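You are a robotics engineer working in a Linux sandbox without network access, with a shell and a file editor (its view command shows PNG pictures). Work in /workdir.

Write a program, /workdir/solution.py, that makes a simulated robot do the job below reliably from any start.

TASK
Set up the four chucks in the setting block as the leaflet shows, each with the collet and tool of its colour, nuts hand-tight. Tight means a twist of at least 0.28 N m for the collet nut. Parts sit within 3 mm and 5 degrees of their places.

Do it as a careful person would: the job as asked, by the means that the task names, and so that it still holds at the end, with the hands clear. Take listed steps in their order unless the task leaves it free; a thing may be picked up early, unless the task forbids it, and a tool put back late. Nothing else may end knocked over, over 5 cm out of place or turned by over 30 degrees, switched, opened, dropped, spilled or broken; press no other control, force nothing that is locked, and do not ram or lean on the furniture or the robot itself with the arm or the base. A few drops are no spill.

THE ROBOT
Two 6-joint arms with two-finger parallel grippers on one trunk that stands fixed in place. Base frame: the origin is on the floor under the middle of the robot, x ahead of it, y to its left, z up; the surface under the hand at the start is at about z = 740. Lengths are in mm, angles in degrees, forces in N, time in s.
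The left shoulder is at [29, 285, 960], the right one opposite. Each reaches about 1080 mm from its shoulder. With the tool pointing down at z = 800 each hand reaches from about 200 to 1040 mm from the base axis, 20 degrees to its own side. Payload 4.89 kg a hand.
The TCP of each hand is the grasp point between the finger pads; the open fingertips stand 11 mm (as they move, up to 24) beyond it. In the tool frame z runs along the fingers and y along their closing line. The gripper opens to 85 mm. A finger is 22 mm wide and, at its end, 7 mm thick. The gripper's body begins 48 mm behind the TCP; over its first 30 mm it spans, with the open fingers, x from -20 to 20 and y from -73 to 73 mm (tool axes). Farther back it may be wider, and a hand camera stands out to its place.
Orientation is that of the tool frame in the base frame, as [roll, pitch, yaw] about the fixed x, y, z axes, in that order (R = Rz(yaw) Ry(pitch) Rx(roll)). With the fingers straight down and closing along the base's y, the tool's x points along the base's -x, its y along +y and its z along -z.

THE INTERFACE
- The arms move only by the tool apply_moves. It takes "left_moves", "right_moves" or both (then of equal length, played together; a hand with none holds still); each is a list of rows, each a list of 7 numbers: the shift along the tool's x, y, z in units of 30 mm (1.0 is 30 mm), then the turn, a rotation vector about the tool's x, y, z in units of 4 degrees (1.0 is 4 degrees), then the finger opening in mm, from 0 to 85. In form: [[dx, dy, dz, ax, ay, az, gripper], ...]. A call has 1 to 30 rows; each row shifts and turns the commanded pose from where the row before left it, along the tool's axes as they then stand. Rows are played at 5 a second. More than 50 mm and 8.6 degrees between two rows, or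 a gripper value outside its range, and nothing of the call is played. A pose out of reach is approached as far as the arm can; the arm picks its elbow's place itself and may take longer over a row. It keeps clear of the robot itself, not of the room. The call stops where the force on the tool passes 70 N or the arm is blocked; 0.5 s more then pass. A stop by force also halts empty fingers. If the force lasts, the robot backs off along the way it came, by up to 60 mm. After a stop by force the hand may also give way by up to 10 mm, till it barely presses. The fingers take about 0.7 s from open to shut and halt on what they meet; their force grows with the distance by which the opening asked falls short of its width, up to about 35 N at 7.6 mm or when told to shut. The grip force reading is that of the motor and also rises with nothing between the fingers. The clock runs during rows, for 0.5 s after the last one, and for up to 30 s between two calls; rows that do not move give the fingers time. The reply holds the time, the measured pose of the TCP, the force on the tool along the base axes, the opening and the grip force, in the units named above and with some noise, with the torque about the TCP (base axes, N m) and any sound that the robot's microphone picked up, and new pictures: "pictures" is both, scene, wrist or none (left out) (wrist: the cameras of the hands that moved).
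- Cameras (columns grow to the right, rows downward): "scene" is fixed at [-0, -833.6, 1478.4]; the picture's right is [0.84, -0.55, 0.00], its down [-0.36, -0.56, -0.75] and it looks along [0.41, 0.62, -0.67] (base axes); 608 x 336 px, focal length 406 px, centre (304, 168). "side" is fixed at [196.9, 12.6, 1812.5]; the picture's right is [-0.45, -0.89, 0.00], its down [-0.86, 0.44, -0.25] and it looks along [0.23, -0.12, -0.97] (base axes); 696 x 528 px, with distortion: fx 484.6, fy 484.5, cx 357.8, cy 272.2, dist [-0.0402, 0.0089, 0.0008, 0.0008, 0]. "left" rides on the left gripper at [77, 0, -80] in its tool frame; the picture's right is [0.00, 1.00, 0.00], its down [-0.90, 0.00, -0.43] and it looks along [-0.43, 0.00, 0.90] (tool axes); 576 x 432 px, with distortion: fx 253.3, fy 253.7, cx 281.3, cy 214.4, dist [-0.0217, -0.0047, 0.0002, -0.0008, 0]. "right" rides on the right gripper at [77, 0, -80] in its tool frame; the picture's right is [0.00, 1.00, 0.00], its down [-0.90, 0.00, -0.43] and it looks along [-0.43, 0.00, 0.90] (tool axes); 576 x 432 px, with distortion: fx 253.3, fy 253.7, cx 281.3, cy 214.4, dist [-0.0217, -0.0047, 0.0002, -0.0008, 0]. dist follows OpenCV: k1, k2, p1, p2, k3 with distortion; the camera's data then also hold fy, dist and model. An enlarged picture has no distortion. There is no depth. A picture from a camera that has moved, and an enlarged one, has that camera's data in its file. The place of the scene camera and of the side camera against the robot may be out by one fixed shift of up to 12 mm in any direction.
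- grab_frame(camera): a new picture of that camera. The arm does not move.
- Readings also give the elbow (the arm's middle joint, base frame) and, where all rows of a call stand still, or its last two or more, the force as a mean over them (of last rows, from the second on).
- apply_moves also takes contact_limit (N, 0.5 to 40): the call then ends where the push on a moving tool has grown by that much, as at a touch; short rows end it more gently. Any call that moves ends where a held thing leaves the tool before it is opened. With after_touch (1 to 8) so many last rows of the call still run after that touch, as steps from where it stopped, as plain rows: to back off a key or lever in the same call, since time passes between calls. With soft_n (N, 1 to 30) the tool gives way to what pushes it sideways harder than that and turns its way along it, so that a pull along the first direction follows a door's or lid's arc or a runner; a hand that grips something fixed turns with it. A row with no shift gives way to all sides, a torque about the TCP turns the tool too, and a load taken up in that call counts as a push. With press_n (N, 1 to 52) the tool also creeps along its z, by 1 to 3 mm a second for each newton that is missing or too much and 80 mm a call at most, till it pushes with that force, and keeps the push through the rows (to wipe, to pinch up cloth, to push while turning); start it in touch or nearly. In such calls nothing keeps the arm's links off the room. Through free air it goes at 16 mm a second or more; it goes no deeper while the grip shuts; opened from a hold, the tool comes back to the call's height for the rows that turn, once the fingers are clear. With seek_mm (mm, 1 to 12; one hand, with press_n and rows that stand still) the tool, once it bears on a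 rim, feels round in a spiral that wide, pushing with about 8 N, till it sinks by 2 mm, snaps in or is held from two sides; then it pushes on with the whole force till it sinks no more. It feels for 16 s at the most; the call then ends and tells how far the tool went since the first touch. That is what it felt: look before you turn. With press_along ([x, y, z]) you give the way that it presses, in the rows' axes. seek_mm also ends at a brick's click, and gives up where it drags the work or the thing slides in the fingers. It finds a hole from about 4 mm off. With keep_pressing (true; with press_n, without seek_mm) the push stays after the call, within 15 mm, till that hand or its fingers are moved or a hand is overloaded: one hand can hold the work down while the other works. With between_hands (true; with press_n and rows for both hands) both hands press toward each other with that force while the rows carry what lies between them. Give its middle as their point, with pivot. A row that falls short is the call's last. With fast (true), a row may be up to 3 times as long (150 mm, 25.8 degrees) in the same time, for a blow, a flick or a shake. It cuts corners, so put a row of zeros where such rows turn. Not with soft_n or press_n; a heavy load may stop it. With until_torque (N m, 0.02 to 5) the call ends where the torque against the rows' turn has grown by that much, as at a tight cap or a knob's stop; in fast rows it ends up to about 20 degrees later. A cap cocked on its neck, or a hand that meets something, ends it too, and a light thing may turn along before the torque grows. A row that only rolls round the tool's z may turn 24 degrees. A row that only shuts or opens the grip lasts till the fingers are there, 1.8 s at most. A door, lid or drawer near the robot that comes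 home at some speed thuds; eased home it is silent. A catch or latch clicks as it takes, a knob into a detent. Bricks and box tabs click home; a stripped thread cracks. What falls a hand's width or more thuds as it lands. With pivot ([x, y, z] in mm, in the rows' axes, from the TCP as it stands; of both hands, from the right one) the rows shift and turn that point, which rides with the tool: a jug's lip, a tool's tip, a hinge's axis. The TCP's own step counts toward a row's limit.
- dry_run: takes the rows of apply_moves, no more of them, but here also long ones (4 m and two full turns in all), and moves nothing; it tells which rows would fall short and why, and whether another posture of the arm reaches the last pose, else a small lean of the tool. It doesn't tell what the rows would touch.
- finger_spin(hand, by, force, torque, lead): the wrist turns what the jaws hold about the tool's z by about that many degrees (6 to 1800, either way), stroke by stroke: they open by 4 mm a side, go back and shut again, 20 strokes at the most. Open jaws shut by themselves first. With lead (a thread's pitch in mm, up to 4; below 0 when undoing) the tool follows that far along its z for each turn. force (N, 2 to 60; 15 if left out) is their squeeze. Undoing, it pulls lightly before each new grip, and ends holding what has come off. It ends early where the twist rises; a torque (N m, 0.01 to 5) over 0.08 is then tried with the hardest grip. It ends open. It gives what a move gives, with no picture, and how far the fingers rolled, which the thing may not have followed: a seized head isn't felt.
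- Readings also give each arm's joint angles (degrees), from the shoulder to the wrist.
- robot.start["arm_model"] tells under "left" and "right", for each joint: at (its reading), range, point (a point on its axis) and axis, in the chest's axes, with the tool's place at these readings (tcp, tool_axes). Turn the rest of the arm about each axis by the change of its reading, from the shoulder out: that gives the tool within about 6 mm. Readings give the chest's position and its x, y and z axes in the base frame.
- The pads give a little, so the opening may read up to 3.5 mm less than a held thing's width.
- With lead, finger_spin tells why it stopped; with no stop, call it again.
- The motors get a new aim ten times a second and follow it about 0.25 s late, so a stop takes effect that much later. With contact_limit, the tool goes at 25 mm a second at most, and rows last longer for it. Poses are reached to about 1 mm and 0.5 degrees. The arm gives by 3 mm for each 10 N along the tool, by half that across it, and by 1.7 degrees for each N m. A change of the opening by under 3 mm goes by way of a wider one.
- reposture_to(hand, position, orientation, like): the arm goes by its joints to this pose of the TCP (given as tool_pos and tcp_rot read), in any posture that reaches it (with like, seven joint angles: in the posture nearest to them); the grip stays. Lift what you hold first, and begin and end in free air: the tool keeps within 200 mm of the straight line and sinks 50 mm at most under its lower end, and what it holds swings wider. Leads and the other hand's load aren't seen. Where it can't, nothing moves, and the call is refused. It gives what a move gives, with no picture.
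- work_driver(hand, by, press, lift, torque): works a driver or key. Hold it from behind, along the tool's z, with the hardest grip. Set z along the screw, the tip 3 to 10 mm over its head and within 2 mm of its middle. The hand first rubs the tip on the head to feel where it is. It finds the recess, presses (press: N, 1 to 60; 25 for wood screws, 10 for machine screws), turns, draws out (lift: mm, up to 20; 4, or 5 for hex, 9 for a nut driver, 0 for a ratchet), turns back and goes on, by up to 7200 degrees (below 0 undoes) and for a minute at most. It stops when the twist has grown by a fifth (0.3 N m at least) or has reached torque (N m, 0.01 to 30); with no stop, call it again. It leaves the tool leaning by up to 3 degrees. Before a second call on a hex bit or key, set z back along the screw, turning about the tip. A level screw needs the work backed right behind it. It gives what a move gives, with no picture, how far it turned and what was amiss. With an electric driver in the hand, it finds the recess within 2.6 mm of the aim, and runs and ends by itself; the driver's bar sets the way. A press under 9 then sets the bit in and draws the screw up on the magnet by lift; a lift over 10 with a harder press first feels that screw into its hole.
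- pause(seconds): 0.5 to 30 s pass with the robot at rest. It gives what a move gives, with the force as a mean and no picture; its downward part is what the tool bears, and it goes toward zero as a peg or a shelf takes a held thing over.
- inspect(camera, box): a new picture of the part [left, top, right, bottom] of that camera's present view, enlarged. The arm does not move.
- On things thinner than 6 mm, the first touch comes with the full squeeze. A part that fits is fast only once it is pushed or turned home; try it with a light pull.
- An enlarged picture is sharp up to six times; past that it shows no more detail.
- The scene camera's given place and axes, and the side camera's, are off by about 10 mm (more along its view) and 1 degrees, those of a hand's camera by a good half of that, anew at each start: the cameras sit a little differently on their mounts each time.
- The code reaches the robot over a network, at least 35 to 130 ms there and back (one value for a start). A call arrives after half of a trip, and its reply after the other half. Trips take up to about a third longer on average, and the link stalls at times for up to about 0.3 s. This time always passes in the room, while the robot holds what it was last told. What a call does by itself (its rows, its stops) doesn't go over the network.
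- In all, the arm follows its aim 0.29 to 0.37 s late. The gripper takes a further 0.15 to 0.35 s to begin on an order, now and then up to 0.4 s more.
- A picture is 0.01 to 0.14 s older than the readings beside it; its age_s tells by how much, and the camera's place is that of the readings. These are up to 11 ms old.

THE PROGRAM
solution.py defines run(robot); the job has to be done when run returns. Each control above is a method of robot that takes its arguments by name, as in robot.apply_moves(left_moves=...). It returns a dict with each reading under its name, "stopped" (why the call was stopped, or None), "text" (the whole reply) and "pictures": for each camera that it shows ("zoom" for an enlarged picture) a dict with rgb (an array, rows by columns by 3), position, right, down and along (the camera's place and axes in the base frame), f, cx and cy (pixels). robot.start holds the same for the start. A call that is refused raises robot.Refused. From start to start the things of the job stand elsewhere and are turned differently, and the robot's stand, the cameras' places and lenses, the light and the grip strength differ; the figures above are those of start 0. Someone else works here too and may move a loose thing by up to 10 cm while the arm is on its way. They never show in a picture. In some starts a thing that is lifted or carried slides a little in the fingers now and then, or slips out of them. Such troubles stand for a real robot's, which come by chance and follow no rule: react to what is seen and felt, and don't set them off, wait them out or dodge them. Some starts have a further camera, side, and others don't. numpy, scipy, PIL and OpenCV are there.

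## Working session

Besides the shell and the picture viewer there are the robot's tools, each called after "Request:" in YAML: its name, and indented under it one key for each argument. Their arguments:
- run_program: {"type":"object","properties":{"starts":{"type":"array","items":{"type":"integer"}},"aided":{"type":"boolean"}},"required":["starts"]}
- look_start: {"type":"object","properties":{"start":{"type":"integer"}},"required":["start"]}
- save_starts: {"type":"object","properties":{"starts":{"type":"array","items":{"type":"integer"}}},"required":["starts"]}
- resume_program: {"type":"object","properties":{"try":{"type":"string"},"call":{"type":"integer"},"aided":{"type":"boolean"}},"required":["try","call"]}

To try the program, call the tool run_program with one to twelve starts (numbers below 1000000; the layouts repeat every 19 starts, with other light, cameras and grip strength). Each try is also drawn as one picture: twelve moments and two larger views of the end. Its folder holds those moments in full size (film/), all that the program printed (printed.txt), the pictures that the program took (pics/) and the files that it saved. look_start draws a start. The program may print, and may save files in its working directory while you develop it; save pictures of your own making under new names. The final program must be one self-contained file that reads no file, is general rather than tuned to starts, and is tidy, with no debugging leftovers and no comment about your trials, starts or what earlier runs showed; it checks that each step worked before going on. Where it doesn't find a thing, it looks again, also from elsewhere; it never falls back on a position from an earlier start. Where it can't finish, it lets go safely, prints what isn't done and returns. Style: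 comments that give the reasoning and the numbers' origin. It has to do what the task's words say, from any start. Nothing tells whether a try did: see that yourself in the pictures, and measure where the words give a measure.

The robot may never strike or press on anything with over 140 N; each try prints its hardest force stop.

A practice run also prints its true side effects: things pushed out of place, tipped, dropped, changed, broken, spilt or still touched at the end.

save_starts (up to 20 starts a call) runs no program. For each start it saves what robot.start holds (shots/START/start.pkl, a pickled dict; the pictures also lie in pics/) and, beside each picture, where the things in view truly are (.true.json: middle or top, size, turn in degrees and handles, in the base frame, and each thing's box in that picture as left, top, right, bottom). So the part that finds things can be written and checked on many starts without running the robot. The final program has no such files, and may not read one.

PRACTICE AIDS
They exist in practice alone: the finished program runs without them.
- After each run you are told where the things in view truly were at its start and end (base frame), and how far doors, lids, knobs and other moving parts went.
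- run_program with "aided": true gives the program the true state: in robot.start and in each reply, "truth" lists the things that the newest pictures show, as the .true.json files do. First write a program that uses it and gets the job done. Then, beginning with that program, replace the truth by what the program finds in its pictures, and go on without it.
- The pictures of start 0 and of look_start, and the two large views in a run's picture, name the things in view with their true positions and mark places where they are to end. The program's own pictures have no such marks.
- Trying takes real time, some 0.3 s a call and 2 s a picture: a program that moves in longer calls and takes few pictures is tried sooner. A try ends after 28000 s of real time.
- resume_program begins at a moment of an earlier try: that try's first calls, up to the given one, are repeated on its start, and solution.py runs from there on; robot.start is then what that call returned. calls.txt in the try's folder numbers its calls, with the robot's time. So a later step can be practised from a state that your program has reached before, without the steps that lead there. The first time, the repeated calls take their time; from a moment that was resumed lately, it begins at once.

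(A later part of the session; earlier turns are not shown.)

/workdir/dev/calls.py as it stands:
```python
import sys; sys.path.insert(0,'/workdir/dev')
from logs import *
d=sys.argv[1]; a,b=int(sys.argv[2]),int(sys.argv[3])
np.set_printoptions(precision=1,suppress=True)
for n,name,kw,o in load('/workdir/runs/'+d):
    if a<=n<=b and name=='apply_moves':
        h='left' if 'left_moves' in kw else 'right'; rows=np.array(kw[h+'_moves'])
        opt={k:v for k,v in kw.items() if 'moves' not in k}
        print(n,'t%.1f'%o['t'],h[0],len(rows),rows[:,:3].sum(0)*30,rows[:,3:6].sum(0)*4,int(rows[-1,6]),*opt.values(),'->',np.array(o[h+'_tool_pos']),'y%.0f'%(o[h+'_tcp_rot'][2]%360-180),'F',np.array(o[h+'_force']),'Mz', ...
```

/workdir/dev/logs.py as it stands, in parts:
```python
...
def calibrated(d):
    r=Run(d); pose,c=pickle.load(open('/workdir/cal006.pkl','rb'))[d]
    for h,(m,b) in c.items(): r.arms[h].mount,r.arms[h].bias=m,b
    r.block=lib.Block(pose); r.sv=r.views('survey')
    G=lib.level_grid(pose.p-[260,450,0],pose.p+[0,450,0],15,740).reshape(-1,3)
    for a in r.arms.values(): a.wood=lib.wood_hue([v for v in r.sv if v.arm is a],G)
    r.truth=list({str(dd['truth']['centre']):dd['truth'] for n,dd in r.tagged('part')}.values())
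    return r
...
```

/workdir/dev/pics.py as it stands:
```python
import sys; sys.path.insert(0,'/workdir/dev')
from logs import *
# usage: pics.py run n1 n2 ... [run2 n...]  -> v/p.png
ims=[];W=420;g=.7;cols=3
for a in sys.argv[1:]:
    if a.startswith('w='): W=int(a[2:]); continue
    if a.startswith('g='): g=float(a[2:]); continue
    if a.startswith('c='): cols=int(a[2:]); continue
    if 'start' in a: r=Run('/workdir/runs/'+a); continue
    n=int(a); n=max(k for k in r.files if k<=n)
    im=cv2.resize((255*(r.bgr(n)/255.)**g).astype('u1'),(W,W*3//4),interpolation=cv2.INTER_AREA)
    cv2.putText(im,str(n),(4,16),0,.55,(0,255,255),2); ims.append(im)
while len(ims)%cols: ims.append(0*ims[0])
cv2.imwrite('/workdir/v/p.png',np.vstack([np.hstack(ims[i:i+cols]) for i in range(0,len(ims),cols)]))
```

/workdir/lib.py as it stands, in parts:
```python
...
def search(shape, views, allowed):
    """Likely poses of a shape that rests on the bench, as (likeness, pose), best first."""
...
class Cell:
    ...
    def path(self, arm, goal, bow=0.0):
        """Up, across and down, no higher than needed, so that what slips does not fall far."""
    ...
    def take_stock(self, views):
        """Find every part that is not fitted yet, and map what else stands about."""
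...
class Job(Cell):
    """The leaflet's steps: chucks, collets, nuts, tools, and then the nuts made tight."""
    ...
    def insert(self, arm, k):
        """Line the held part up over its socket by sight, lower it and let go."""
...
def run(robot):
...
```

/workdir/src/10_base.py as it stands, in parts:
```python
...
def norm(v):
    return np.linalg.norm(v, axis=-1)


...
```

Request:
run_program:
  starts: [190,191,192,193,194,195,200,201,203,205,207,208]

```text
start 190: the program did not end by itself; ended at 83 s after 98 calls; force stops 0; side effects: none; picture: runs/013_start190/film.png
truly, at the start (base frame, mm): red-ringed chuck middle [418.0, 207.0, 797.0], turned -162.0 degrees; red collet middle [566.0, -613.0, 757.0], turned -141.0 degrees; red-collared touch stylus middle [490.0, -558.0, 788.0], turned -90.0 degrees; yellow-ringed chuck middle [336.0, -86.0, 797.0], turned 100.0 degrees; yellow collet middle [424.0, -606.0, 757.0], turned -65.0 degrees; yellow-collared twist drill middle [490.0, -516.0, 793.0], turned -90.0 degrees; green-ringed chuck middle [462.0, -82.0, 760.0], turned -89.0 degrees; green collet middle [321.0, -152.0, 751.0], turned -88.0 degrees; green-collared reamer middle [490.0, -432.0, 791.0], turned -90.0 degrees; blue-ringed chuck middle [380.0, -163.0, 760.0], turned -65.0 degrees; blue collet middle [337.0, -295.0, 757.0], turned -77.0 degrees; blue-collared countersink middle [499.0, -353.0, 780.0], turned 18.0 degrees; collet nut middle [585.0, 151.0, 752.0], turned -78.0 degrees; collet nut middle [491.0, -272.0, 752.0], turned -173.0 degrees; collet nut middle [588.0, 29.0, 752.0], turned 103.0 degrees; collet nut middle [470.0, -206.0, 752.0], turned -82.0 degrees
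truly, at the end (base frame, mm): red-ringed chuck middle [418.0, 207.0, 797.0], turned -162.0 degrees; red collet middle [566.0, -613.0, 757.0], turned -141.0 degrees; red-collared touch stylus middle [490.0, -558.0, 788.0], turned -90.0 degrees; yellow-ringed chuck middle [336.0, -86.0, 797.0], turned 100.0 degrees; yellow collet middle [424.0, -606.0, 757.0], turned -65.0 degrees; yellow-collared twist drill middle [490.0, -516.0, 793.0], turned -90.0 degrees; green-ringed chuck middle [462.0, -82.0, 760.0], turned -89.0 degrees; green collet middle [321.0, -152.0, 751.0], turned -88.0 degrees; green-collared reamer middle [490.0, -432.0, 791.0], turned -90.0 degrees; blue-ringed chuck middle [380.0, -163.0, 760.0], turned -65.0 degrees; blue collet middle [337.0, -295.0, 757.0], turned -77.0 degrees; blue-collared countersink middle [499.0, -353.0, 780.0], turned 18.0 degrees; collet nut middle [585.0, 151.0, 752.0], turned -78.0 degrees; collet nut middle [491.0, -272.0, 752.0], turned -173.0 degrees; collet nut middle [588.0, 29.0, 752.0], turned 103.0 degrees; collet nut middle [470.0, -206.0, 752.0], turned -82.0 degrees

start 191: the simulator could not run this start; take another

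start 192: the program did not end by itself; ended at 130 s after 124 calls; force stops 0; side effects: none; picture: runs/013_start192/film.png
truly, at the start (base frame, mm): red-ringed chuck middle [304.0, 235.0, 797.0], turned 10.0 degrees; red collet middle [288.0, -217.0, 757.0], turned 69.0 degrees; red-collared touch stylus middle [440.0, -408.0, 788.0], turned -90.0 degrees; yellow-ringed chuck middle [325.0, 30.0, 797.0], turned 178.0 degrees; yellow collet middle [311.0, -135.0, 757.0], turned -23.0 degrees; yellow-collared twist drill middle [440.0, -366.0, 793.0], turned -90.0 degrees; green-ringed chuck middle [467.0, 75.0, 760.0], turned -171.0 degrees; green collet middle [308.0, -463.0, 757.0], turned -135.0 degrees; green-collared reamer middle [440.0, -282.0, 791.0], turned -90.0 degrees; blue-ringed chuck middle [440.0, -114.0, 763.0], turned 33.0 degrees; blue collet middle [579.0, -363.0, 757.0], turned 118.0 degrees; blue-collared countersink middle [452.0, -40.0, 780.0], turned 71.0 degrees; collet nut middle [424.0, 22.0, 752.0], turned -65.0 degrees; collet nut middle [567.0, 215.0, 752.0], turned 162.0 degrees; collet nut middle [366.0, -120.0, 752.0], turned -88.0 degrees; collet nut middle [435.0, -211.0, 752.0], turned -133.0 degrees
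truly, at the end (base frame, mm): red-ringed chuck middle [529.0, 46.0, 809.0], turned -8.0 degrees; red collet middle [288.0, -217.0, 757.0], turned 69.0 degrees; red-collared touch stylus middle [440.0, -408.0, 788.0], turned -90.0 degrees; yellow-ringed chuck middle [325.0, 30.0, 797.0], turned 178.0 degrees; yellow collet middle [311.0, -135.0, 757.0], turned -23.0 degrees; yellow-collared twist drill middle [440.0, -366.0, 793.0], turned -90.0 degrees; green-ringed chuck middle [467.0, 75.0, 760.0], turned -171.0 degrees; green collet middle [308.0, -463.0, 757.0], turned -135.0 degrees; green-collared reamer middle [440.0, -282.0, 791.0], turned -90.0 degrees; blue-ringed chuck middle [440.0, -114.0, 763.0], turned 33.0 degrees; blue collet middle [579.0, -363.0, 757.0], turned 118.0 degrees; blue-collared countersink middle [452.0, -40.0, 780.0], turned 71.0 degrees; collet nut middle [424.0, 22.0, 752.0], turned -65.0 degrees; collet nut middle [567.0, 215.0, 752.0], turned 162.0 degrees; collet nut middle [366.0, -120.0, 752.0], turned -88.0 degrees; collet nut middle [435.0, -211.0, 752.0], turned -133.0 degrees

start 193: the program did not end by itself; ended at 103 s after 100 calls; force stops 0; side effects: none; picture: runs/013_start193/film.png
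truly, at the start (base frame, mm): red-ringed chuck middle [422.0, -208.0, 797.0], turned -76.0 degrees; red collet middle [240.0, -325.0, 757.0], turned 56.0 degrees; red-collared touch stylus middle [390.0, -558.0, 788.0], turned -90.0 degrees; yellow-ringed chuck middle [337.0, -151.0, 760.0], turned -24.0 degrees; yellow collet middle [349.0, -607.0, 757.0], turned 118.0 degrees; yellow-collared twist drill middle [390.0, -516.0, 793.0], turned -90.0 degrees; green-ringed chuck middle [246.0, 114.0, 797.0], turned -73.0 degrees; green collet middle [249.0, -512.0, 757.0], turned -75.0 degrees; green-collared reamer middle [390.0, -432.0, 791.0], turned -90.0 degrees; blue-ringed chuck middle [389.0, -71.0, 760.0], turned 97.0 degrees; blue collet middle [428.0, -635.0, 757.0], turned 47.0 degrees; blue-collared countersink middle [231.0, -395.0, 780.0], turned -11.0 degrees; collet nut middle [529.0, 171.0, 752.0], turned 107.0 degrees; collet nut middle [328.0, -258.0, 752.0], turned -140.0 degrees; collet nut middle [363.0, -349.0, 752.0], turned -176.0 degrees; collet nut middle [255.0, -171.0, 752.0], turned -148.0 degrees
truly, at the end (base frame, mm): red-ringed chuck middle [422.0, -208.0, 797.0], turned -76.0 degrees; red collet middle [240.0, -325.0, 757.0], turned 56.0 degrees; red-collared touch stylus middle [390.0, -558.0, 788.0], turned -90.0 degrees; yellow-ringed chuck middle [337.0, -151.0, 760.0], turned -24.0 degrees; yellow collet middle [349.0, -607.0, 757.0], turned 118.0 degrees; yellow-collared twist drill middle [390.0, -516.0, 793.0], turned -90.0 degrees; green-ringed chuck middle [246.0, 114.0, 797.0], turned -73.0 degrees; green collet middle [249.0, -512.0, 757.0], turned -75.0 degrees; green-collared reamer middle [390.0, -432.0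, 791.0], turned -90.0 degrees; blue-ringed chuck middle [389.0, -71.0, 760.0], turned 97.0 degrees; blue collet middle [428.0, -635.0, 757.0], turned 47.0 degrees; blue-collared countersink middle [231.0, -395.0, 780.0], turned -11.0 degrees; collet nut middle [529.0, 171.0, 752.0], turned 107.0 degrees; collet nut middle [328.0, -258.0, 752.0], turned -140.0 degrees; collet nut middle [363.0, -349.0, 752.0], turned -176.0 degrees; collet nut middle [255.0, -171.0, 752.0], turned -148.0 degrees

start 194: the program ran to its end; ended at 1620 s after 915 calls; force stops 0; side effects: none; picture: runs/013_start194/film.png
truly, at the start (base frame, mm): red-ringed chuck middle [562.0, 214.0, 797.0], turned 126.0 degrees; red collet middle [420.0, -327.0, 757.0], turned -12.0 degrees; red-collared touch stylus middle [440.0, -508.0, 788.0], turned -90.0 degrees; yellow-ringed chuck middle [295.0, 53.0, 797.0], turned 122.0 degrees; yellow collet middle [506.0, -425.0, 757.0], turned -13.0 degrees; yellow-collared twist drill middle [440.0, -466.0, 793.0], turned -90.0 degrees; green-ringed chuck middle [573.0, 51.0, 797.0], turned 67.0 degrees; green collet middle [273.0, -284.0, 757.0], turned 150.0 degrees; green-collared reamer middle [440.0, -382.0, 791.0], turned -90.0 degrees; blue-ringed chuck middle [345.0, -26.0, 760.0], turned 9.0 degrees; blue collet middle [452.0, -243.0, 757.0], turned -170.0 degrees; blue-collared countersink middle [443.0, -175.0, 780.0], turned 128.0 degrees; collet nut middle [339.0, -98.0, 752.0], turned 20.0 degrees; collet nut middle [375.0, -182.0, 752.0], turned 57.0 degrees; collet nut middle [296.0, -207.0, 752.0], turned -132.0 degrees; collet nut middle [425.0, -95.0, 752.0], turned -168.0 degrees
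truly, at the end (base frame, mm): red-ringed chuck middle [530.0, -54.0, 803.0], turned 91.0 degrees; red collet middle [529.0, -53.0, 854.0], turned 81.0 degrees; red-collared touch stylus middle [529.0, -53.0, 882.0], turned 2.0 degrees; yellow-ringed chuck middle [530.0, -131.0, 803.0], turned 91.0 degrees; yellow collet middle [529.0, -131.0, 854.0], turned 5.0 degrees; yellow-collared twist drill middle [529.0, -131.0, 887.0], turned 18.0 degrees; green-ringed chuck middle [530.0, -210.0, 803.0], turned -89.0 degrees; green collet middle [530.0, -210.0, 854.0], turned 175.0 degrees; green-collared reamer middle [530.0, -210.0, 885.0], turned -32.0 degrees; blue-ringed chuck middle [530.0, -287.0, 803.0], turned -89.0 degrees; blue collet middle [530.0, -287.0, 854.0], turned 176.0 degrees; blue-collared countersink middle [530.0, -287.0, 877.0], turned 130.0 degrees; collet nut middle [530.0, -210.0, 863.0], turned -179.0 degrees; collet nut middle [530.0, -131.0, 863.0], turned -123.0 degrees; collet nut middle [530.0, -287.0, 863.0], turned 44.0 degrees; collet nut middle [530.0, -54.0, 863.0], turned -5.0 degrees
T2: the yellow chuck slipped out of the fingers
T2: the yellow chuck cannot be brought to its socket in this grip
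T1 (red): done
T2 (yellow): done
T3 (green): done
T4 (blue): done

start 195: the program ran to its end; ended at 1459 s after 871 calls; force stops 0; side effects: none; picture: runs/013_start195/film.png
truly, at the start (base frame, mm): red-ringed chuck middle [533.0, 105.0, 797.0], turned 14.0 degrees; red collet middle [319.0, -274.0, 757.0], turned -112.0 degrees; red-collared touch stylus middle [390.0, -508.0, 788.0], turned -90.0 degrees; yellow-ringed chuck middle [453.0, 273.0, 797.0], turned -152.0 degrees; yellow collet middle [226.0, -309.0, 757.0], turned 83.0 degrees; yellow-collared twist drill middle [390.0, -466.0, 793.0], turned -90.0 degrees; green-ringed chuck middle [367.0, -137.0, 760.0], turned -90.0 degrees; green collet middle [298.0, -577.0, 757.0], turned 39.0 degrees; green-collared reamer middle [390.0, -382.0, 791.0], turned -90.0 degrees; blue-ringed chuck middle [267.0, -208.0, 797.0], turned -34.0 degrees; blue collet middle [519.0, -381.0, 757.0], turned -79.0 degrees; blue-collared countersink middle [593.0, -548.0, 780.0], turned -15.0 degrees; collet nut middle [319.0, -66.0, 752.0], turned 39.0 degrees; collet nut middle [390.0, -277.0, 752.0], turned 56.0 degrees; collet nut middle [395.0, -46.0, 752.0], turned 167.0 degrees; collet nut middle [260.0, 17.0, 752.0], turned -116.0 degrees
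truly, at the end (base frame, mm): red-ringed chuck middle [480.0, -54.0, 803.0], turned -90.0 degrees; red collet middle [481.0, -54.0, 854.0], turned -112.0 degrees; red-collared touch stylus middle [480.0, -54.0, 882.0], turned 0.0 degrees; yellow-ringed chuck middle [480.0, -131.0, 803.0], turned -89.0 degrees; yellow collet middle [480.0, -131.0, 854.0], turned 105.0 degrees; yellow-collared twist drill middle [480.0, -131.0, 887.0], turned 114.0 degrees; green-ringed chuck middle [480.0, -210.0, 803.0], turned -89.0 degrees; green collet middle [480.0, -210.0, 854.0], turned 111.0 degrees; green-collared reamer middle [480.0, -210.0, 885.0], turned -89.0 degrees; blue-ringed chuck middle [480.0, -288.0, 803.0], turned -90.0 degrees; blue collet middle [480.0, -288.0, 854.0], turned -51.0 degrees; blue-collared countersink middle [480.0, -288.0, 877.0], turned 75.0 degrees; collet nut middle [480.0, -210.0, 863.0], turned -160.0 degrees; collet nut middle [480.0, -131.0, 863.0], turned -118.0 degrees; collet nut middle [480.0, -54.0, 863.0], turned -2.0 degrees; collet nut middle [480.0, -288.0, 863.0], turned 44.0 degrees
T2: the yellow chuck slipped out of the fingers
T2: something is in the way of the yellow chuck
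T1 (red): done
T2 (yellow): done
T3 (green): done
T4 (blue): done

start 200: the program ran to its end; ended at 1672 s after 1088 calls; force stops 0; side effects: none; picture: runs/013_start200/film.png
truly, at the start (base frame, mm): red-ringed chuck middle [256.0, 206.0, 797.0], turned -102.0 degrees; red collet middle [284.0, -483.0, 757.0], turned -13.0 degrees; red-collared touch stylus middle [390.0, -458.0, 788.0], turned -90.0 degrees; yellow-ringed chuck middle [249.0, 135.0, 797.0], turned -119.0 degrees; yellow collet middle [582.0, -360.0, 757.0], turned -152.0 degrees; yellow-collared twist drill middle [390.0, -416.0, 793.0], turned -90.0 degrees; green-ringed chuck middle [313.0, -150.0, 797.0], turned -87.0 degrees; green collet middle [448.0, -459.0, 757.0], turned 178.0 degrees; green-collared reamer middle [390.0, -332.0, 791.0], turned -90.0 degrees; blue-ringed chuck middle [487.0, 54.0, 800.0], turned -121.0 degrees; blue collet middle [231.0, -153.0, 757.0], turned 1.0 degrees; blue-collared countersink middle [236.0, -311.0, 780.0], turned -53.0 degrees; collet nut middle [380.0, -22.0, 752.0], turned -93.0 degrees; collet nut middle [305.0, -215.0, 752.0], turned 163.0 degrees; collet nut middle [304.0, -44.0, 752.0], turned 51.0 degrees; collet nut middle [391.0, -230.0, 752.0], turned 100.0 degrees
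truly, at the end (base frame, mm): red-ringed chuck middle [480.0, -3.0, 803.0], turned 89.0 degrees; red collet middle [480.0, -3.0, 854.0], turned 104.0 degrees; red-collared touch stylus middle [480.0, -3.0, 882.0], turned -1.0 degrees; yellow-ringed chuck middle [480.0, -81.0, 803.0], turned 89.0 degrees; yellow collet middle [480.0, -81.0, 854.0], turned -101.0 degrees; yellow-collared twist drill middle [480.0, -81.0, 887.0], turned 29.0 degrees; green-ringed chuck middle [480.0, -159.0, 803.0], turned -91.0 degrees; green collet middle [480.0, -158.0, 854.0], turned -163.0 degrees; green-collared reamer middle [480.0, -158.0, 885.0], turned -120.0 degrees; blue-ringed chuck middle [480.0, -237.0, 803.0], turned 89.0 degrees; blue collet middle [480.0, -237.0, 854.0], turned -7.0 degrees; blue-collared countersink middle [236.0, -311.0, 780.0], turned -53.0 degrees; collet nut middle [480.0, -3.0, 863.0], turned 68.0 degrees; collet nut middle [480.0, -159.0, 863.0], turned -50.0 degrees; collet nut middle [480.0, -237.0, 865.0], turned 51.0 degrees; collet nut middle [480.0, -81.0, 863.0], turned -70.0 degrees
T4: the fingers did not close on the blue collet
T4: the blue tool is no longer where it was
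T4: the blue tool is no longer where it was
T4: the blue tool is no longer where it was
T4: the blue tool is no longer where it was
T1: something is in the way at socket T1
T1 (red): done
T2 (yellow): done
T3 (green): done
T4 (blue): not done: tool, tightening

start 201: the program did not end by itself; ended at 70 s after 98 calls; force stops 0; side effects: none; picture: runs/013_start201/film.png
truly, at the start (base frame, mm): red-ringed chuck middle [582.0, 311.0, 797.0], turned 116.0 degrees; red collet middle [500.0, -345.0, 757.0], turned -179.0 degrees; red-collared touch stylus middle [440.0, -358.0, 788.0], turned -90.0 degrees; yellow-ringed chuck middle [295.0, 268.0, 797.0], turned 126.0 degrees; yellow collet middle [523.0, -244.0, 757.0], turned 64.0 degrees; yellow-collared twist drill middle [440.0, -316.0, 793.0], turned -90.0 degrees; green-ringed chuck middle [466.0, 411.0, 797.0], turned 27.0 degrees; green collet middle [397.0, 20.0, 751.0], turned -22.0 degrees; green-collared reamer middle [440.0, -232.0, 791.0], turned -90.0 degrees; blue-ringed chuck middle [401.0, 63.0, 761.0], turned -31.0 degrees; blue collet middle [282.0, -292.0, 757.0], turned 16.0 degrees; blue-collared countersink middle [482.0, -150.0, 780.0], turned 29.0 degrees; collet nut middle [308.0, 97.0, 752.0], turned 136.0 degrees; collet nut middle [358.0, 18.0, 752.0], turned -81.0 degrees; collet nut middle [438.0, -45.0, 752.0], turned 159.0 degrees; collet nut middle [408.0, -129.0, 752.0], turned -22.0 degrees
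truly, at the end (base frame, mm): red-ringed chuck middle [582.0, 311.0, 797.0], turned 116.0 degrees; red collet middle [500.0, -345.0, 757.0], turned -179.0 degrees; red-collared touch stylus middle [440.0, -358.0, 788.0], turned -90.0 degrees; yellow-ringed chuck middle [295.0, 268.0, 797.0], turned 126.0 degrees; yellow collet middle [523.0, -244.0, 757.0], turned 64.0 degrees; yellow-collared twist drill middle [440.0, -316.0, 793.0], turned -90.0 degrees; green-ringed chuck middle [466.0, 411.0, 797.0], turned 27.0 degrees; green collet middle [397.0, 20.0, 751.0], turned -22.0 degrees; green-collared reamer middle [440.0, -232.0, 791.0], turned -90.0 degrees; blue-ringed chuck middle [401.0, 63.0, 761.0], turned -31.0 degrees; blue collet middle [282.0, -292.0, 757.0], turned 16.0 degrees; blue-collared countersink middle [482.0, -150.0, 780.0], turned 29.0 degrees; collet nut middle [308.0, 97.0, 752.0], turned 136.0 degrees; collet nut middle [358.0, 18.0, 752.0], turned -81.0 degrees; collet nut middle [438.0, -45.0, 752.0], turned 159.0 degrees; collet nut middle [408.0, -129.0, 752.0], turned -22.0 degrees

start 203: the program ran to its end; ended at 1523 s after 892 calls; force stops 0; side effects: none; picture: runs/013_start203/film.png
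truly, at the start (base frame, mm): red-ringed chuck middle [489.0, 245.0, 797.0], turned 150.0 degrees; red collet middle [433.0, -590.0, 757.0], turned 74.0 degrees; red-collared touch stylus middle [390.0, -558.0, 788.0], turned -90.0 degrees; yellow-ringed chuck middle [496.0, 118.0, 760.0], turned 90.0 degrees; yellow collet middle [286.0, -252.0, 757.0], turned 44.0 degrees; yellow-collared twist drill middle [390.0, -516.0, 793.0], turned -90.0 degrees; green-ringed chuck middle [406.0, -61.0, 797.0], turned -156.0 degrees; green collet middle [373.0, -249.0, 757.0], turned -33.0 degrees; green-collared reamer middle [390.0, -432.0, 791.0], turned -90.0 degrees; blue-ringed chuck middle [382.0, 170.0, 797.0], turned -107.0 degrees; blue collet middle [266.0, -325.0, 757.0], turned -174.0 degrees; blue-collared countersink middle [500.0, -467.0, 780.0], turned 113.0 degrees; collet nut middle [498.0, 23.0, 752.0], turned -53.0 degrees; collet nut middle [240.0, -52.0, 752.0], turned -24.0 degrees; collet nut middle [299.0, -124.0, 752.0], turned -168.0 degrees; collet nut middle [372.0, -177.0, 752.0], turned -31.0 degrees
truly, at the end (base frame, mm): red-ringed chuck middle [480.0, -104.0, 803.0], turned 90.0 degrees; red collet middle [480.0, -103.0, 854.0], turned 122.0 degrees; red-collared touch stylus middle [480.0, -104.0, 882.0], turned -15.0 degrees; yellow-ringed chuck middle [480.0, -181.0, 803.0], turned 91.0 degrees; yellow collet middle [480.0, -180.0, 854.0], turned 93.0 degrees; yellow-collared twist drill middle [480.0, -180.0, 887.0], turned -68.0 degrees; green-ringed chuck middle [480.0, -259.0, 803.0], turned 90.0 degrees; green collet middle [426.0, -232.0, 751.0], turned -14.0 degrees; green-collared reamer middle [390.0, -432.0, 791.0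], turned -90.0 degrees; blue-ringed chuck middle [480.0, -337.0, 803.0], turned 90.0 degrees; blue collet middle [480.0, -337.0, 854.0], turned -149.0 degrees; blue-collared countersink middle [479.0, -337.0, 877.0], turned 142.0 degrees; collet nut middle [480.0, -337.0, 863.0], turned 120.0 degrees; collet nut middle [240.0, -52.0, 752.0], turned -24.0 degrees; collet nut middle [480.0, -181.0, 863.0], turned -6.0 degrees; collet nut middle [480.0, -104.0, 863.0], turned 127.0 degrees
T3: the green collet slipped out of the fingers
T1 (red): done
T2 (yellow): done
T3 (green): not done: collet, nut, tool, tightening
T4 (blue): done

start 205: the program did not end by itself; ended at 75 s after 98 calls; force stops 0; side effects: none; picture: runs/013_start205/film.png
truly, at the start (base frame, mm): red-ringed chuck middle [529.0, 208.0, 797.0], turned 81.0 degrees; red collet middle [241.0, -642.0, 757.0], turned 148.0 degrees; red-collared touch stylus middle [390.0, -558.0, 788.0], turned -90.0 degrees; yellow-ringed chuck middle [533.0, -3.0, 797.0], turned 176.0 degrees; yellow collet middle [318.0, -158.0, 757.0], turned -148.0 degrees; yellow-collared twist drill middle [390.0, -516.0, 793.0], turned -90.0 degrees; green-ringed chuck middle [558.0, 107.0, 797.0], turned 11.0 degrees; green collet middle [374.0, -187.0, 757.0], turned 37.0 degrees; green-collared reamer middle [390.0, -432.0, 791.0], turned -90.0 degrees; blue-ringed chuck middle [318.0, 230.0, 797.0], turned -169.0 degrees; blue collet middle [248.0, -470.0, 757.0], turned 164.0 degrees; blue-collared countersink middle [259.0, -351.0, 780.0], turned 76.0 degrees; collet nut middle [324.0, -75.0, 752.0], turned -74.0 degrees; collet nut middle [417.0, -266.0, 752.0], turned -81.0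 degrees; collet nut middle [393.0, -374.0, 752.0], turned -12.0 degrees; collet nut middle [316.0, -252.0, 752.0], turned -34.0 degrees
truly, at the end (base frame, mm): red-ringed chuck middle [529.0, 208.0, 797.0], turned 81.0 degrees; red collet middle [241.0, -642.0, 757.0], turned 148.0 degrees; red-collared touch stylus middle [390.0, -558.0, 788.0], turned -90.0 degrees; yellow-ringed chuck middle [533.0, -3.0, 797.0], turned 176.0 degrees; yellow collet middle [318.0, -158.0, 757.0], turned -148.0 degrees; yellow-collared twist drill middle [390.0, -516.0, 793.0], turned -90.0 degrees; green-ringed chuck middle [558.0, 107.0, 797.0], turned 11.0 degrees; green collet middle [374.0, -187.0, 757.0], turned 37.0 degrees; green-collared reamer middle [390.0, -432.0, 791.0], turned -90.0 degrees; blue-ringed chuck middle [318.0, 230.0, 797.0], turned -169.0 degrees; blue collet middle [248.0, -470.0, 757.0], turned 164.0 degrees; blue-collared countersink middle [259.0, -351.0, 780.0], turned 76.0 degrees; collet nut middle [324.0, -75.0, 752.0], turned -74.0 degrees; collet nut middle [417.0, -266.0, 752.0], turned -81.0 degrees; collet nut middle [393.0, -374.0, 752.0], turned -12.0 degrees; collet nut middle [316.0, -252.0, 752.0], turned -34.0 degrees

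start 207: the program did not end by itself; ended at 111 s after 110 calls; force stops 0; side effects: th chuck0 is still touched; picture: runs/013_start207/film.png
truly, at the start (base frame, mm): red-ringed chuck middle [662.0, 158.0, 797.0], turned 73.0 degrees; red collet middle [676.0, 51.0, 757.0], turned 13.0 degrees; red-collared touch stylus middle [740.0, -308.0, 788.0], turned -90.0 degrees; yellow-ringed chuck middle [600.0, 302.0, 797.0], turned 56.0 degrees; yellow collet middle [867.0, -312.0, 757.0], turned 112.0 degrees; yellow-collared twist drill middle [740.0, -266.0, 793.0], turned -90.0 degrees; green-ringed chuck middle [787.0, 446.0, 760.0], turned -176.0 degrees; green collet middle [716.0, -124.0, 757.0], turned -42.0 degrees; green-collared reamer middle [740.0, -182.0, 791.0], turned -90.0 degrees; blue-ringed chuck middle [742.0, 124.0, 797.0], turned -99.0 degrees; blue collet middle [810.0, -243.0, 757.0], turned 104.0 degrees; blue-collared countersink middle [591.0, -319.0, 780.0], turned 84.0 degrees; collet nut middle [714.0, 460.0, 752.0], turned -104.0 degrees; collet nut middle [726.0, -58.0, 752.0], turned -74.0 degrees; collet nut middle [635.0, -31.0, 752.0], turned -57.0 degrees; collet nut middle [648.0, -370.0, 752.0], turned -28.0 degrees
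truly, at the end (base frame, mm): red-ringed chuck middle [829.0, 147.0, 895.0], turned 73.0 degrees; red collet middle [676.0, 51.0, 757.0], turned 13.0 degrees; red-collared touch stylus middle [740.0, -308.0, 788.0], turned -90.0 degrees; yellow-ringed chuck middle [600.0, 302.0, 797.0], turned 56.0 degrees; yellow collet middle [867.0, -312.0, 757.0], turned 112.0 degrees; yellow-collared twist drill middle [740.0, -266.0, 793.0], turned -90.0 degrees; green-ringed chuck middle [787.0, 446.0, 760.0], turned -176.0 degrees; green collet middle [716.0, -124.0, 757.0], turned -42.0 degrees; green-collared reamer middle [740.0, -182.0, 791.0], turned -90.0 degrees; blue-ringed chuck middle [742.0, 124.0, 797.0], turned -99.0 degrees; blue collet middle [810.0, -243.0, 757.0], turned 104.0 degrees; blue-collared countersink middle [591.0, -319.0, 780.0], turned 84.0 degrees; collet nut middle [714.0, 460.0, 752.0], turned -104.0 degrees; collet nut middle [726.0, -58.0, 752.0], turned -74.0 degrees; collet nut middle [635.0, -31.0, 752.0], turned -57.0 degrees; collet nut middle [648.0, -370.0, 752.0], turned -28.0 degrees

start 208: the program ran to its end; ended at 1417 s after 826 calls; force stops 0; side effects: none; picture: runs/013_start208/film.png
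truly, at the start (base frame, mm): red-ringed chuck middle [786.0, 142.0, 797.0], turned 119.0 degrees; red collet middle [740.0, -355.0, 757.0], turned 105.0 degrees; red-collared touch stylus middle [640.0, -408.0, 788.0], turned -90.0 degrees; yellow-ringed chuck middle [504.0, 90.0, 797.0], turned 34.0 degrees; yellow collet middle [618.0, -162.0, 757.0], turned 28.0 degrees; yellow-collared twist drill middle [640.0, -366.0, 793.0], turned -90.0 degrees; green-ringed chuck middle [648.0, 351.0, 760.0], turned 168.0 degrees; green collet middle [491.0, -41.0, 757.0], turned 119.0 degrees; green-collared reamer middle [640.0, -282.0, 791.0], turned -90.0 degrees; blue-ringed chuck middle [615.0, 24.0, 760.0], turned 84.0 degrees; blue collet middle [630.0, -215.0, 757.0], turned -16.0 degrees; blue-collared countersink middle [760.0, -288.0, 780.0], turned 87.0 degrees; collet nut middle [531.0, -136.0, 752.0], turned 113.0 degrees; collet nut middle [613.0, -75.0, 752.0], turned -92.0 degrees; collet nut middle [569.0, -15.0, 752.0], turned -77.0 degrees; collet nut middle [496.0, -320.0, 752.0], turned -149.0 degrees
truly, at the end (base frame, mm): red-ringed chuck middle [730.0, 47.0, 803.0], turned 90.0 degrees; red collet middle [730.0, 47.0, 854.0], turned -164.0 degrees; red-collared touch stylus middle [730.0, 47.0, 882.0], turned -1.0 degrees; yellow-ringed chuck middle [730.0, -31.0, 803.0], turned -90.0 degrees; yellow collet middle [730.0, -32.0, 854.0], turned 43.0 degrees; yellow-collared twist drill middle [730.0, -32.0, 887.0], turned 24.0 degrees; green-ringed chuck middle [730.0, -110.0, 803.0], turned -90.0 degrees; green collet middle [730.0, -109.0, 854.0], turned 117.0 degrees; green-collared reamer middle [730.0, -110.0, 885.0], turned 180.0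 degrees; blue-ringed chuck middle [730.0, -188.0, 803.0], turned 91.0 degrees; blue collet middle [730.0, -188.0, 854.0], turned 44.0 degrees; blue-collared countersink middle [730.0, -187.0, 877.0], turned 133.0 degrees; collet nut middle [730.0, -31.0, 863.0], turned -72.0 degrees; collet nut middle [730.0, 47.0, 863.0], turned 70.0 degrees; collet nut middle [730.0, -110.0, 863.0], turned 85.0 degrees; collet nut middle [730.0, -188.0, 863.0], turned 12.0 degrees
T2: the nut is no longer where it was
T1 (red): done
T2 (yellow): done
T3 (green): done
T4 (blue): done
```

```bash
cd /workdir; free -m; cat /sys/fs/cgroup/memory.max /sys/fs/cgroup/memory.peak /sys/fs/cgroup/memory.events 2>/dev/null; dmesg 2>/dev/null | tail -3; cat runs/013_start190/printed.txt; tail -qn1 runs/013_start*/out.txt | cut -c1-100; cat > /tmp/m.py <<'EOF'
import sys;sys.path.insert(0,'/workdir/dev')
from logs import *
from lib import *
import resource
M=lambda:resource.getrusage(0).ru_maxrss//1024
print(M());r=calibrated(f'runs/006_start0');j=Job(r.robot);j.arms=[r.arms['right'],r.arms['left']];j.block=r.block;print(M(),len(r.sv))
import cProfile,pstats
cProfile.run('j.take_stock(r.sv)','/tmp/p');print(M());pstats.Stats('/tmp/p').sort_stats('cumtime').print_stats(14)
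EOF
OMP_NUM_THREADS=1 python3 /tmp/m.py | cut -c1-130 | grep -v '^$'; python3 -c "
import cv2;print(cv2.imread(sorted(__import__('glob').glob('/workdir/runs/013_start194/pics/*zoom*.png'))[3]).shape)"; du -sh runs; df -h /workdir | tail -1
```

```text
               total        used        free      shared  buff/cache   available
Mem:            3984         341        3677          13         179        3642
Swap:              0           0           0
  98   83  calibrate  [14] -> 0.80 [ 580.1 -219.9  811.8] t0.0@0[(array([ 1.8,  2. , -4.9]), array([
  98   82  calibrate  [14] -> 0.78 [480.1 -70.1 812. ] t0.0@0[(array([  2.4,   1.7, -13.4]), array([
 121  127    feel_to left 867.77 5 -> False [527.5  44.2 867.9] l1@-49 y90 
  98   81   plans  -> [6]  
 915 1620  END cpu 161 wall 2771
 871 1459  END cpu 151 wall 2614
1088 1672  END cpu 168 wall 2900
  98   70  calibrate  [14] -> 0.80 [530.1 -20.1 811.9] t0.0@0[(array([ 1.3, -2.6, -6.2]), array([-0.
 892 1523  END cpu 197 wall 2646
  98   75  calibrate  [14] -> 0.78 [ 480.  -220.1  811.9] t0.0@0[(array([-0.4,  2. ,  3.3]), array([
 106  105    feel_to left 857.51 4 1.50 -> False [662.6 158.5 857.5] l0@-150 y-15 
 826 1416  END cpu 120 wall 2600
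91
152 12
572
Tue Dec 22 17:04:42 2026    /tmp/p
         4449032 function calls (4414187 primitive calls) in 17.457 seconds
   Ordered by: cumulative time
   List reduced from 351 to 14 due to restriction <14>
   ncalls  tottime  percall  cumtime  percall filename:lineno(function)
        1    0.000    0.000   17.457   17.457 {built-in method builtins.exec}
        1    0.000    0.000   17.457   17.457 <string>:1(<module>)
        1    0.000    0.000   17.457   17.457 /workdir/lib.py:1316(take_stock)
 34825/14    0.022    0.000   16.512    1.179 {built-in method builtins.sorted}
     27/1    0.000    0.000   16.512   16.512 /workdir/lib.py:29(best_first)
       61    0.001    0.000   16.512    0.271 /workdir/lib.py:1324(<genexpr>)
       13    0.050    0.004   16.511    1.270 /workdir/lib.py:706(search)
     2598    0.019    0.000   12.722    0.005 {built-in method builtins.sum}
     8177    0.035    0.000   12.397    0.002 /workdir/lib.py:730(<genexpr>)
     6775    1.293    0.000   10.885    0.002 /workdir/lib.py:637(agreement)
    13550    4.526    0.000    6.147    0.000 /workdir/lib.py:646(probe)
   117312    2.038    0.000    2.038    0.000 {method 'reduce' of 'numpy.ufunc' objects}
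     5066    0.435    0.000    2.009    0.000 /workdir/lib.py:449(outline)
    43957    0.040    0.000    1.949    0.000 /workdir/lib.py:36(norm)
(435, 576, 3)
1.3G	runs
/dev/vda        252G  2.7G   79G   4% /
```

```bash
cd /workdir && cat > dev/sum.py <<'EOF'
import sys,re,glob
import numpy as np
for d in sys.argv[1:]:
    print('==',d.split('/')[-1]); cur=''
    for l in open(d+'/out.txt'):
        l=re.sub(' +',' ',l.strip()).replace('[ ','['); w=l.split(' ')
        if len(w)<3: continue
        if w[2]=='bring': cur=' '.join(w[3:])
        show=(w[2]=='!!' and w[3] in('bring','tighten','recover')) or w[2] in('hunt','=hunt','make_room','END','put_down') or 'Traceback' in l or 'Error' in l
        if w[2]=='check_grip':
            m=re.search(r'slid \[(.*)\] swung (\S+) like (\S+)',l); s=np.array(m[1].split(),float)
            if np.linalg.norm(s)>2.2 or float(m[2])>4 or float(m[3])<.5: print(' ',w[0],cur,m[0])
        if w[2]=='take_stock' and '<' in l: print(' ',w[0],'stock',l.split('None')[1][:200])
        if w[2]=='=bring' and w[4]=='False': print(' ',w[0],cur,'False')
        if show: print(' ',w[0],' '.join(w[2:])[:110].replace('Trouble',''))
EOF
python3 dev/sum.py runs/013_start{194,195,200,203,208}; cat > dev/tr.sh <<'EOF'
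#!/bin/bash
awk -v a=$2 -v b=$3 '$1>=a && $1<=b' /workdir/runs/$1/out.txt | sed -E 's/  +/ /g; s/\[ /[/g; s/^ ?([0-9]+) [0-9]+ /\1 /; s/hand would fall short://' | grep -v "^[0-9]* =" | cut -c1-${4:-150}
EOF
chmod +x dev/tr.sh
```

```text
== 013_start194
  98 hunt red chuck [24]
  107 =hunt -> True cpu25
  107 stock  16: <blue chuck [319.7 23.7 746.3] t76.2@-63> <green chuck [573. 51.1 737.6] t0.1@-15> cpu45
  153 !! bring ('the yellow chuck slipped out of the fingers')
  213 stock  15: <yellow chuck [365.3 11. 762.8] t90.2@130> <blue chuck [317.4 21.3 744.2] t74.6@-60> cpu15
  225 2 green chuck slid [0.5 0.1 -2.3] swung 0.6 like 0.58
  278 1 yellow chuck slid [1.8 0.3 -4.3] swung 46.5 like 0.63
  282 1 yellow chuck slid [-1.3 -0. 3.2] swung 8.4 like 0.52
  282 !! bring ('the yellow chuck cannot be brought to its socket in this grip')
  282 put_down left
  345 stock  14: <yellow chuck [387.4 207.3 744.7] t75.1@152> <blue chuck [317.2 21.3 744.2] t74.6@-60> cpu13
  372 3 blue chuck slid [0.2 0.3 -0.3] swung 38.7 like 0.89
  443 1 yellow chuck slid [0.5 0.1 -0.5] swung 24.7 like 0.90
  477 0 red collet slid [-0.4 0.2 0.8] swung 0.2 like 0.48
  515 2 green collet slid [0.4 0.3 -0.5] swung 0.5 like 0.33
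  534 3 blue collet slid [-0.2 0.2 0.1] swung 0.4 like 0.48
  726 0 red tool slid [0.1 0.2 -0.9] swung 0.2 like 0.25
  749 1 yellow tool slid [0.3 0.2 0.3] swung 0.9 like 0.16
  769 2 green tool slid [0.1 0.2 0.4] swung 0.7 like 0.21
  915 END cpu 161 wall 2771
== 013_start195
  98 stock  16: <green chuck [422. -134.9 746.3] t76.4@-178> cpu40
  142 !! bring ('the yellow chuck slipped out of the fingers')
  202 stock  15: <yellow chuck [558.9 233.7 744.2] t76.4@-61> <green chuck [421.2 -135.5 744.8] t74.9@-178> cpu15
  252 !! bring ('something is in the way of the yellow chuck')
  309 stock  14: <yellow chuck [554.6 230.8 744.5] t76.5@-56> <green chuck [421.2 -135.2 744.6] t75.0@-178> cpu15
  327 2 green chuck slid [1.3 0.1 -1.7] swung 36.4 like 0.71
  374 1 yellow chuck slid [2.6 -0.3 5.2] swung 29.2 like 0.80
  413 0 red collet slid [-0.3 0. 0.3] swung 0.4 like 0.41
  434 1 yellow collet slid [0.2 -0.1 0.3] swung 6.9 like 0.45
  438 1 yellow collet slid [-0. 0.1 -0.5] swung 6.1 like 0.55
  462 2 green collet slid [-0.5 -0. 0.4] swung 0.4 like 0.44
  680 0 red tool slid [-0.4 0. 0.2] swung 0.8 like 0.26
  704 1 yellow tool slid [0.3 -0.1 -0.7] swung 0.4 like 0.27
  728 2 green tool slid [-0. 0. -0.5] swung 0.9 like 0.25
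  871 END cpu 151 wall 2614
== 013_start200
  206 2 green chuck slid [1.6 0.3 -1.6] swung 0.3 like 0.66
  235 3 blue chuck slid [1.9 0.1 -3.7] swung 0.7 like 0.63
  267 0 red collet slid [-0.5 -0.1 2.2] swung 2.7 like 0.49
  287 1 yellow collet slid [0.9 0.1 -1.3] swung 1.6 like 0.47
  325 !! bring ('the fingers did not close on the blue collet')
  394 3 blue collet slid [1.2 0.1 -0.9] swung 0.9 like 0.45
  502 2 nut slid [1.1 0.5 -0.9] swung 7.0 like 0.62
  506 2 nut slid [0.7 0.1 -0.2] swung 5.1 like 0.72
  610 0 red tool slid [1.7 -0. -0.8] swung 1.3 like 0.30
  634 1 yellow tool slid [1.4 -0.1 -1. ] swung 1.6 like 0.25
  655 2 green tool slid [1.2 0. -0.1] swung 1.3 like 0.27
  667 !! bring ('the blue tool is no longer where it was')
  723 hunt blue tool [24]
  745 =hunt -> True cpu5
  748 !! bring ('the blue tool is no longer where it was')
  804 hunt blue tool [24]
  826 =hunt -> True cpu5
  829 !! bring ('the blue tool is no longer where it was')
  885 hunt blue tool [24]
  907 =hunt -> True cpu6
  910 !! bring ('the blue tool is no longer where it was')
  966 hunt blue tool [24]
  998 =hunt -> True cpu6
  1001 !! tighten ('something is in the way at socket T1')
  1088 END cpu 168 wall 2900
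== 013_start203
  98 stock  16: <yellow chuck [440.8 111.4 749.1] t79.1@6> cpu41
  227 1 yellow chuck slid [2.1 -0.3 0.1] swung 6.3 like 0.79
  295 !! bring ('the green collet slipped out of the fingers')
  353 stock  10: <green collet [423. -248.6 748.9] t82.6@79> cpu8
  365 3 blue collet slid [-0.5 -0.1 0.6] swung 0.1 like 0.37
  382 make_room <green collet [422.7 -248.9 749.3] t84.4@76> [24]
  391 put_down right
  395 2 green collet False
  452 stock  9: <green collet [423.3 -249.6 751.4] t87.1@80> cpu9
  461 make_room <green collet [422.4 -248.9 749.5] t84.7@76> [24]
  469 put_down right
  473 2 green collet False
  530 stock  9: <green collet [423.2 -249.4 750. ] t85.5@79> cpu10
  539 make_room <green collet [422.6 -249. 749.4] t84.6@76> [24]
  547 put_down right
  551 2 green collet False
  608 stock  9: <green collet [423. -248.9 749.2] t83.2@78> cpu8
  755 0 red tool slid [-1.1 -0.2 1.5] swung 0.4 like 0.27
  775 1 yellow tool slid [-0.3 -0.2 0.2] swung 0.5 like 0.33
  892 END cpu 197 wall 2646
== 013_start208
  98 stock  16: <green chuck [647.5 296.5 744.6] t74.8@89> <blue chuck [669. 30. 744.4] t74.6@-174> cpu19
  110 0 red chuck slid [1.1 0. -2.4] swung 0.3 like 0.66
  185 2 green chuck slid [3. -0. 0.1] swung 10.7 like 0.83
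  248 3 blue chuck slid [-1. 0. 0.8] swung 33.6 like 0.58
  303 0 red collet slid [-0.5 0.1 0.7] swung 0.5 like 0.45
  327 1 yellow collet slid [-0. -0. 0.3] swung 0.4 like 0.49
  435 !! bring ('the nut is no longer where it was')
  635 0 red tool slid [0.5 0.1 -0.5] swung 0.8 like 0.27
  662 1 yellow tool slid [0.5 0.1 -1. ] swung 1.4 like 0.22
  685 2 green tool slid [0.6 0. -0.3] swung 0.2 like 0.24
  826 END cpu 120 wall 2600
```

```bash
cd /workdir && python3 dev/calls.py 013_start194 150 153 | cut -c1-200; python3 dev/calls.py 013_start195 139 142| cut -c1-200; python3 dev/calls.py 013_start203 292 295| cut -c1-200; dev/tr.sh 013_start195 238 252; python3 dev/calls.py 013_start195 252 252; dev/tr.sh 013_start200 98 98 200 | grep calib;  dev/tr.sh 013_start200 314 325; python3 dev/calls.py 013_start200 323 324; dev/tr.sh 013_start200 664 667; dev/tr.sh 013_start200 999 1006;  python3 dev/calls.py 013_start200 1000 1001; python3 dev/pics.py 013_start195 250 013_start200 319 667 013_start203 379 382 013_start194 107
```

```text
150 t239.5 r 2 [0. 0. 0.] [0. 0. 0.] 0 -> [295.   52.3 858.1] y45 F [-0.6  0.3  0.2] Mz 0.01 o 30.5 34.7  
151 t241.5 r 3 [ -0.  -0. -24.] [0. 0. 0.] 0 -> [295.1  51.9 882.1] y45 F [ 0.2  0.3 -3. ] Mz 0.01 o 30.4 34.5  
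153 t244.6 r 13 [ -71.  -289.5  -70.5] [ 0.  -0.1 15. ] 0 -> [461.2 -75.6 952.9] y34 F [0.1 0.  0.7] Mz 0.02 o 0.1 25.9 stopped in row 11 (right hand): the held thing left the tool 
139 t180.8 l 2 [0. 0. 0.] [0. 0. 0.] 0 -> [454.3 272.1 855.5] y0 F [-0.3  0.3 -0.6] Mz 0.04 o 31.6 39.4  
140 t182.4 l 3 [  0.1  -0.  -24. ] [0. 0. 0.] 0 -> [453.7 271.8 879.4] y0 F [ 0.1  0.2 -3.3] Mz 0.03 o 31.6 39.0  
142 t185.6 l 16 [-120.6 -382.1  -72.8] [-0.1 -0.1 30. ] 0 -> [468.3  53.2 948.4] y-16 F [ 0.1 -0.3 -0.7] Mz 0.0 o 0.0 31.4 stopped in row 9 (left hand): the held thing left the tool;  
292 t460.9 r 2 [0. 0. 0.] [0. 0. 0.] 0 -> [ 373.1 -250.5  788.8] y-0 F [ 0.6 -0.1  1.3] Mz 0.05 o 24.4 28.3  
293 t462.5 r 3 [  0.   0. -24.] [0. 0. 0.] 0 -> [ 373.1 -250.5  812.4] y-0 F [ 0.4  0.  -0.5] Mz 0.02 o 24.4 27.6  
295 t465.6 r 10 [-106.8   -8.  -113.7] [0.  0.2 0. ] 0 -> [ 478.3 -257.3  925.8] y-0 F [ 0.3 -1.6 -0.9] Mz -0.02 o 0.1 22.2 stopped in row 10 (right hand): the held thing left the tool 
245 fit yellow chuck ([558.2 233.8 744.5] t76.1@-61, 0.72)
245 orient yellow chuck [599.4 160.1 764.6] (, , ) -> (0.77, [558.2 233.7 744.4] t76.0@-61) 
245 fit yellow chuck ([558.2 233.7 744.5] t76.0@-61, 0.72)
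245 plans -> [6] 
250 fit yellow chuck ([558.2 233.7 744.6] t76.1@-61, 0.83)
250 take <yellow chuck [558.2 233.7 744.6] t76.1@-61> Plan(right [599.7 137.3 782.7] l39@-146 y-51 o46)
252 feel_to right 784.72 5 -> True [604.6 134.4 809.3] l40@-146 y-51 
252 !! take Trouble('something is in the way of the yellow chuck')
252 !! bring Trouble('something is in the way of the yellow chuck')
252 t357.4 r 12 [  3.1 -36.1  45.1] [0. 0. 0.] 46 5 -> [604.4 134.4 809.3] y-52 F [ 0.  -0.9 -0.6] Mz 0.02 o 46.0 0.1 stopped in row 12 (right hand): the arm was blocked (forearm 
98 calibrate [14] -> 0.81 [479.8 -120.3 811.9] t0.0@0[(array([1.7, -6.2, 2. ]), array([0.5, -0. , 0.3])), (array([3.6, 0.1, -3.8]), array([-0.5, 0. , -0.2]))] 
316 fit green collet ([478.5 -159.7 838.4] t1.4@34, 0.81)
316 fit green collet ([478.4 -159.6 838.4] t1.2@33, 0.81)
316 height_over_seat right 2 green collet -> 1.45 
317 bring 3 blue collet
317 plans -> [6] 
320 fit blue collet ([231. -152.9 741.9] t0.2@50, 0.97)
320 take <blue collet [231. -152.9 741.9] t0.2@50> Plan(right [234.4 -150.8 788.4] l15@30 y30 o40)
322 feel_to right 790.41 5 -> False [233.6 -150.9 789.3] l15@30 y30 
323 feel_to right 788.41 4 1.50 -> False [233.8 -150.8 789.5] l15@30 y30 
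325 !! take Trouble('the fingers did not close on the blue collet')
325 !! bring Trouble('the fingers did not close on the blue collet')
323 t517.9 r 1 [-0.2  0.   0.8] [0. 0. 0.] 40 4 -> [ 233.3 -150.8  789.2] y30 F [0.4 0.1 0.4] Mz -0.01 o 39.4 0.0  
324 t519.5 r 2 [0. 0. 0.] [0. 0. 0.] 0 -> [ 233.2 -150.8  788.4] y30 F [-0.2  0.  -1. ] Mz 0.02 o 0.0 18.9  
664 bring 3 blue tool
664 plans -> [6] cpu2
667 fit blue tool ([237.1 -310.6 741.6] t0.1@89, 0.30)
667 !! bring Trouble('the blue tool is no longer where it was')
667 recover 3 blue tool
1001 feel_to right 886.94 5 -> True [486.3 -6.4 892.5] l0@179 y89 
1001 !! tighten Trouble('something is in the way at socket T1')
1002 tighten 0
1005 feel_to right 886.94 5 -> False [479.3 -3.2 886.9] l0@-180 y90 
1000 t1492.9 r 23 [-202.9  170.5  -49.2] [  -3.2    0.6 -160. ] 52 -> [485.5  -5.5 961.6] y89 F [-0.8 -0.6 -0.2] Mz -0.01 o 52.5 0.1  
1001 t1497.0 r 15 [ 0.   0.  74.9] [0. 0. 0.] 52 5 -> [485.8  -6.4 892.2] y89 F [-2.6  0.1  0.4] Mz 0.07 o 52.7 1.6 stopped in row 15 (right hand): the force on the tool change 
```

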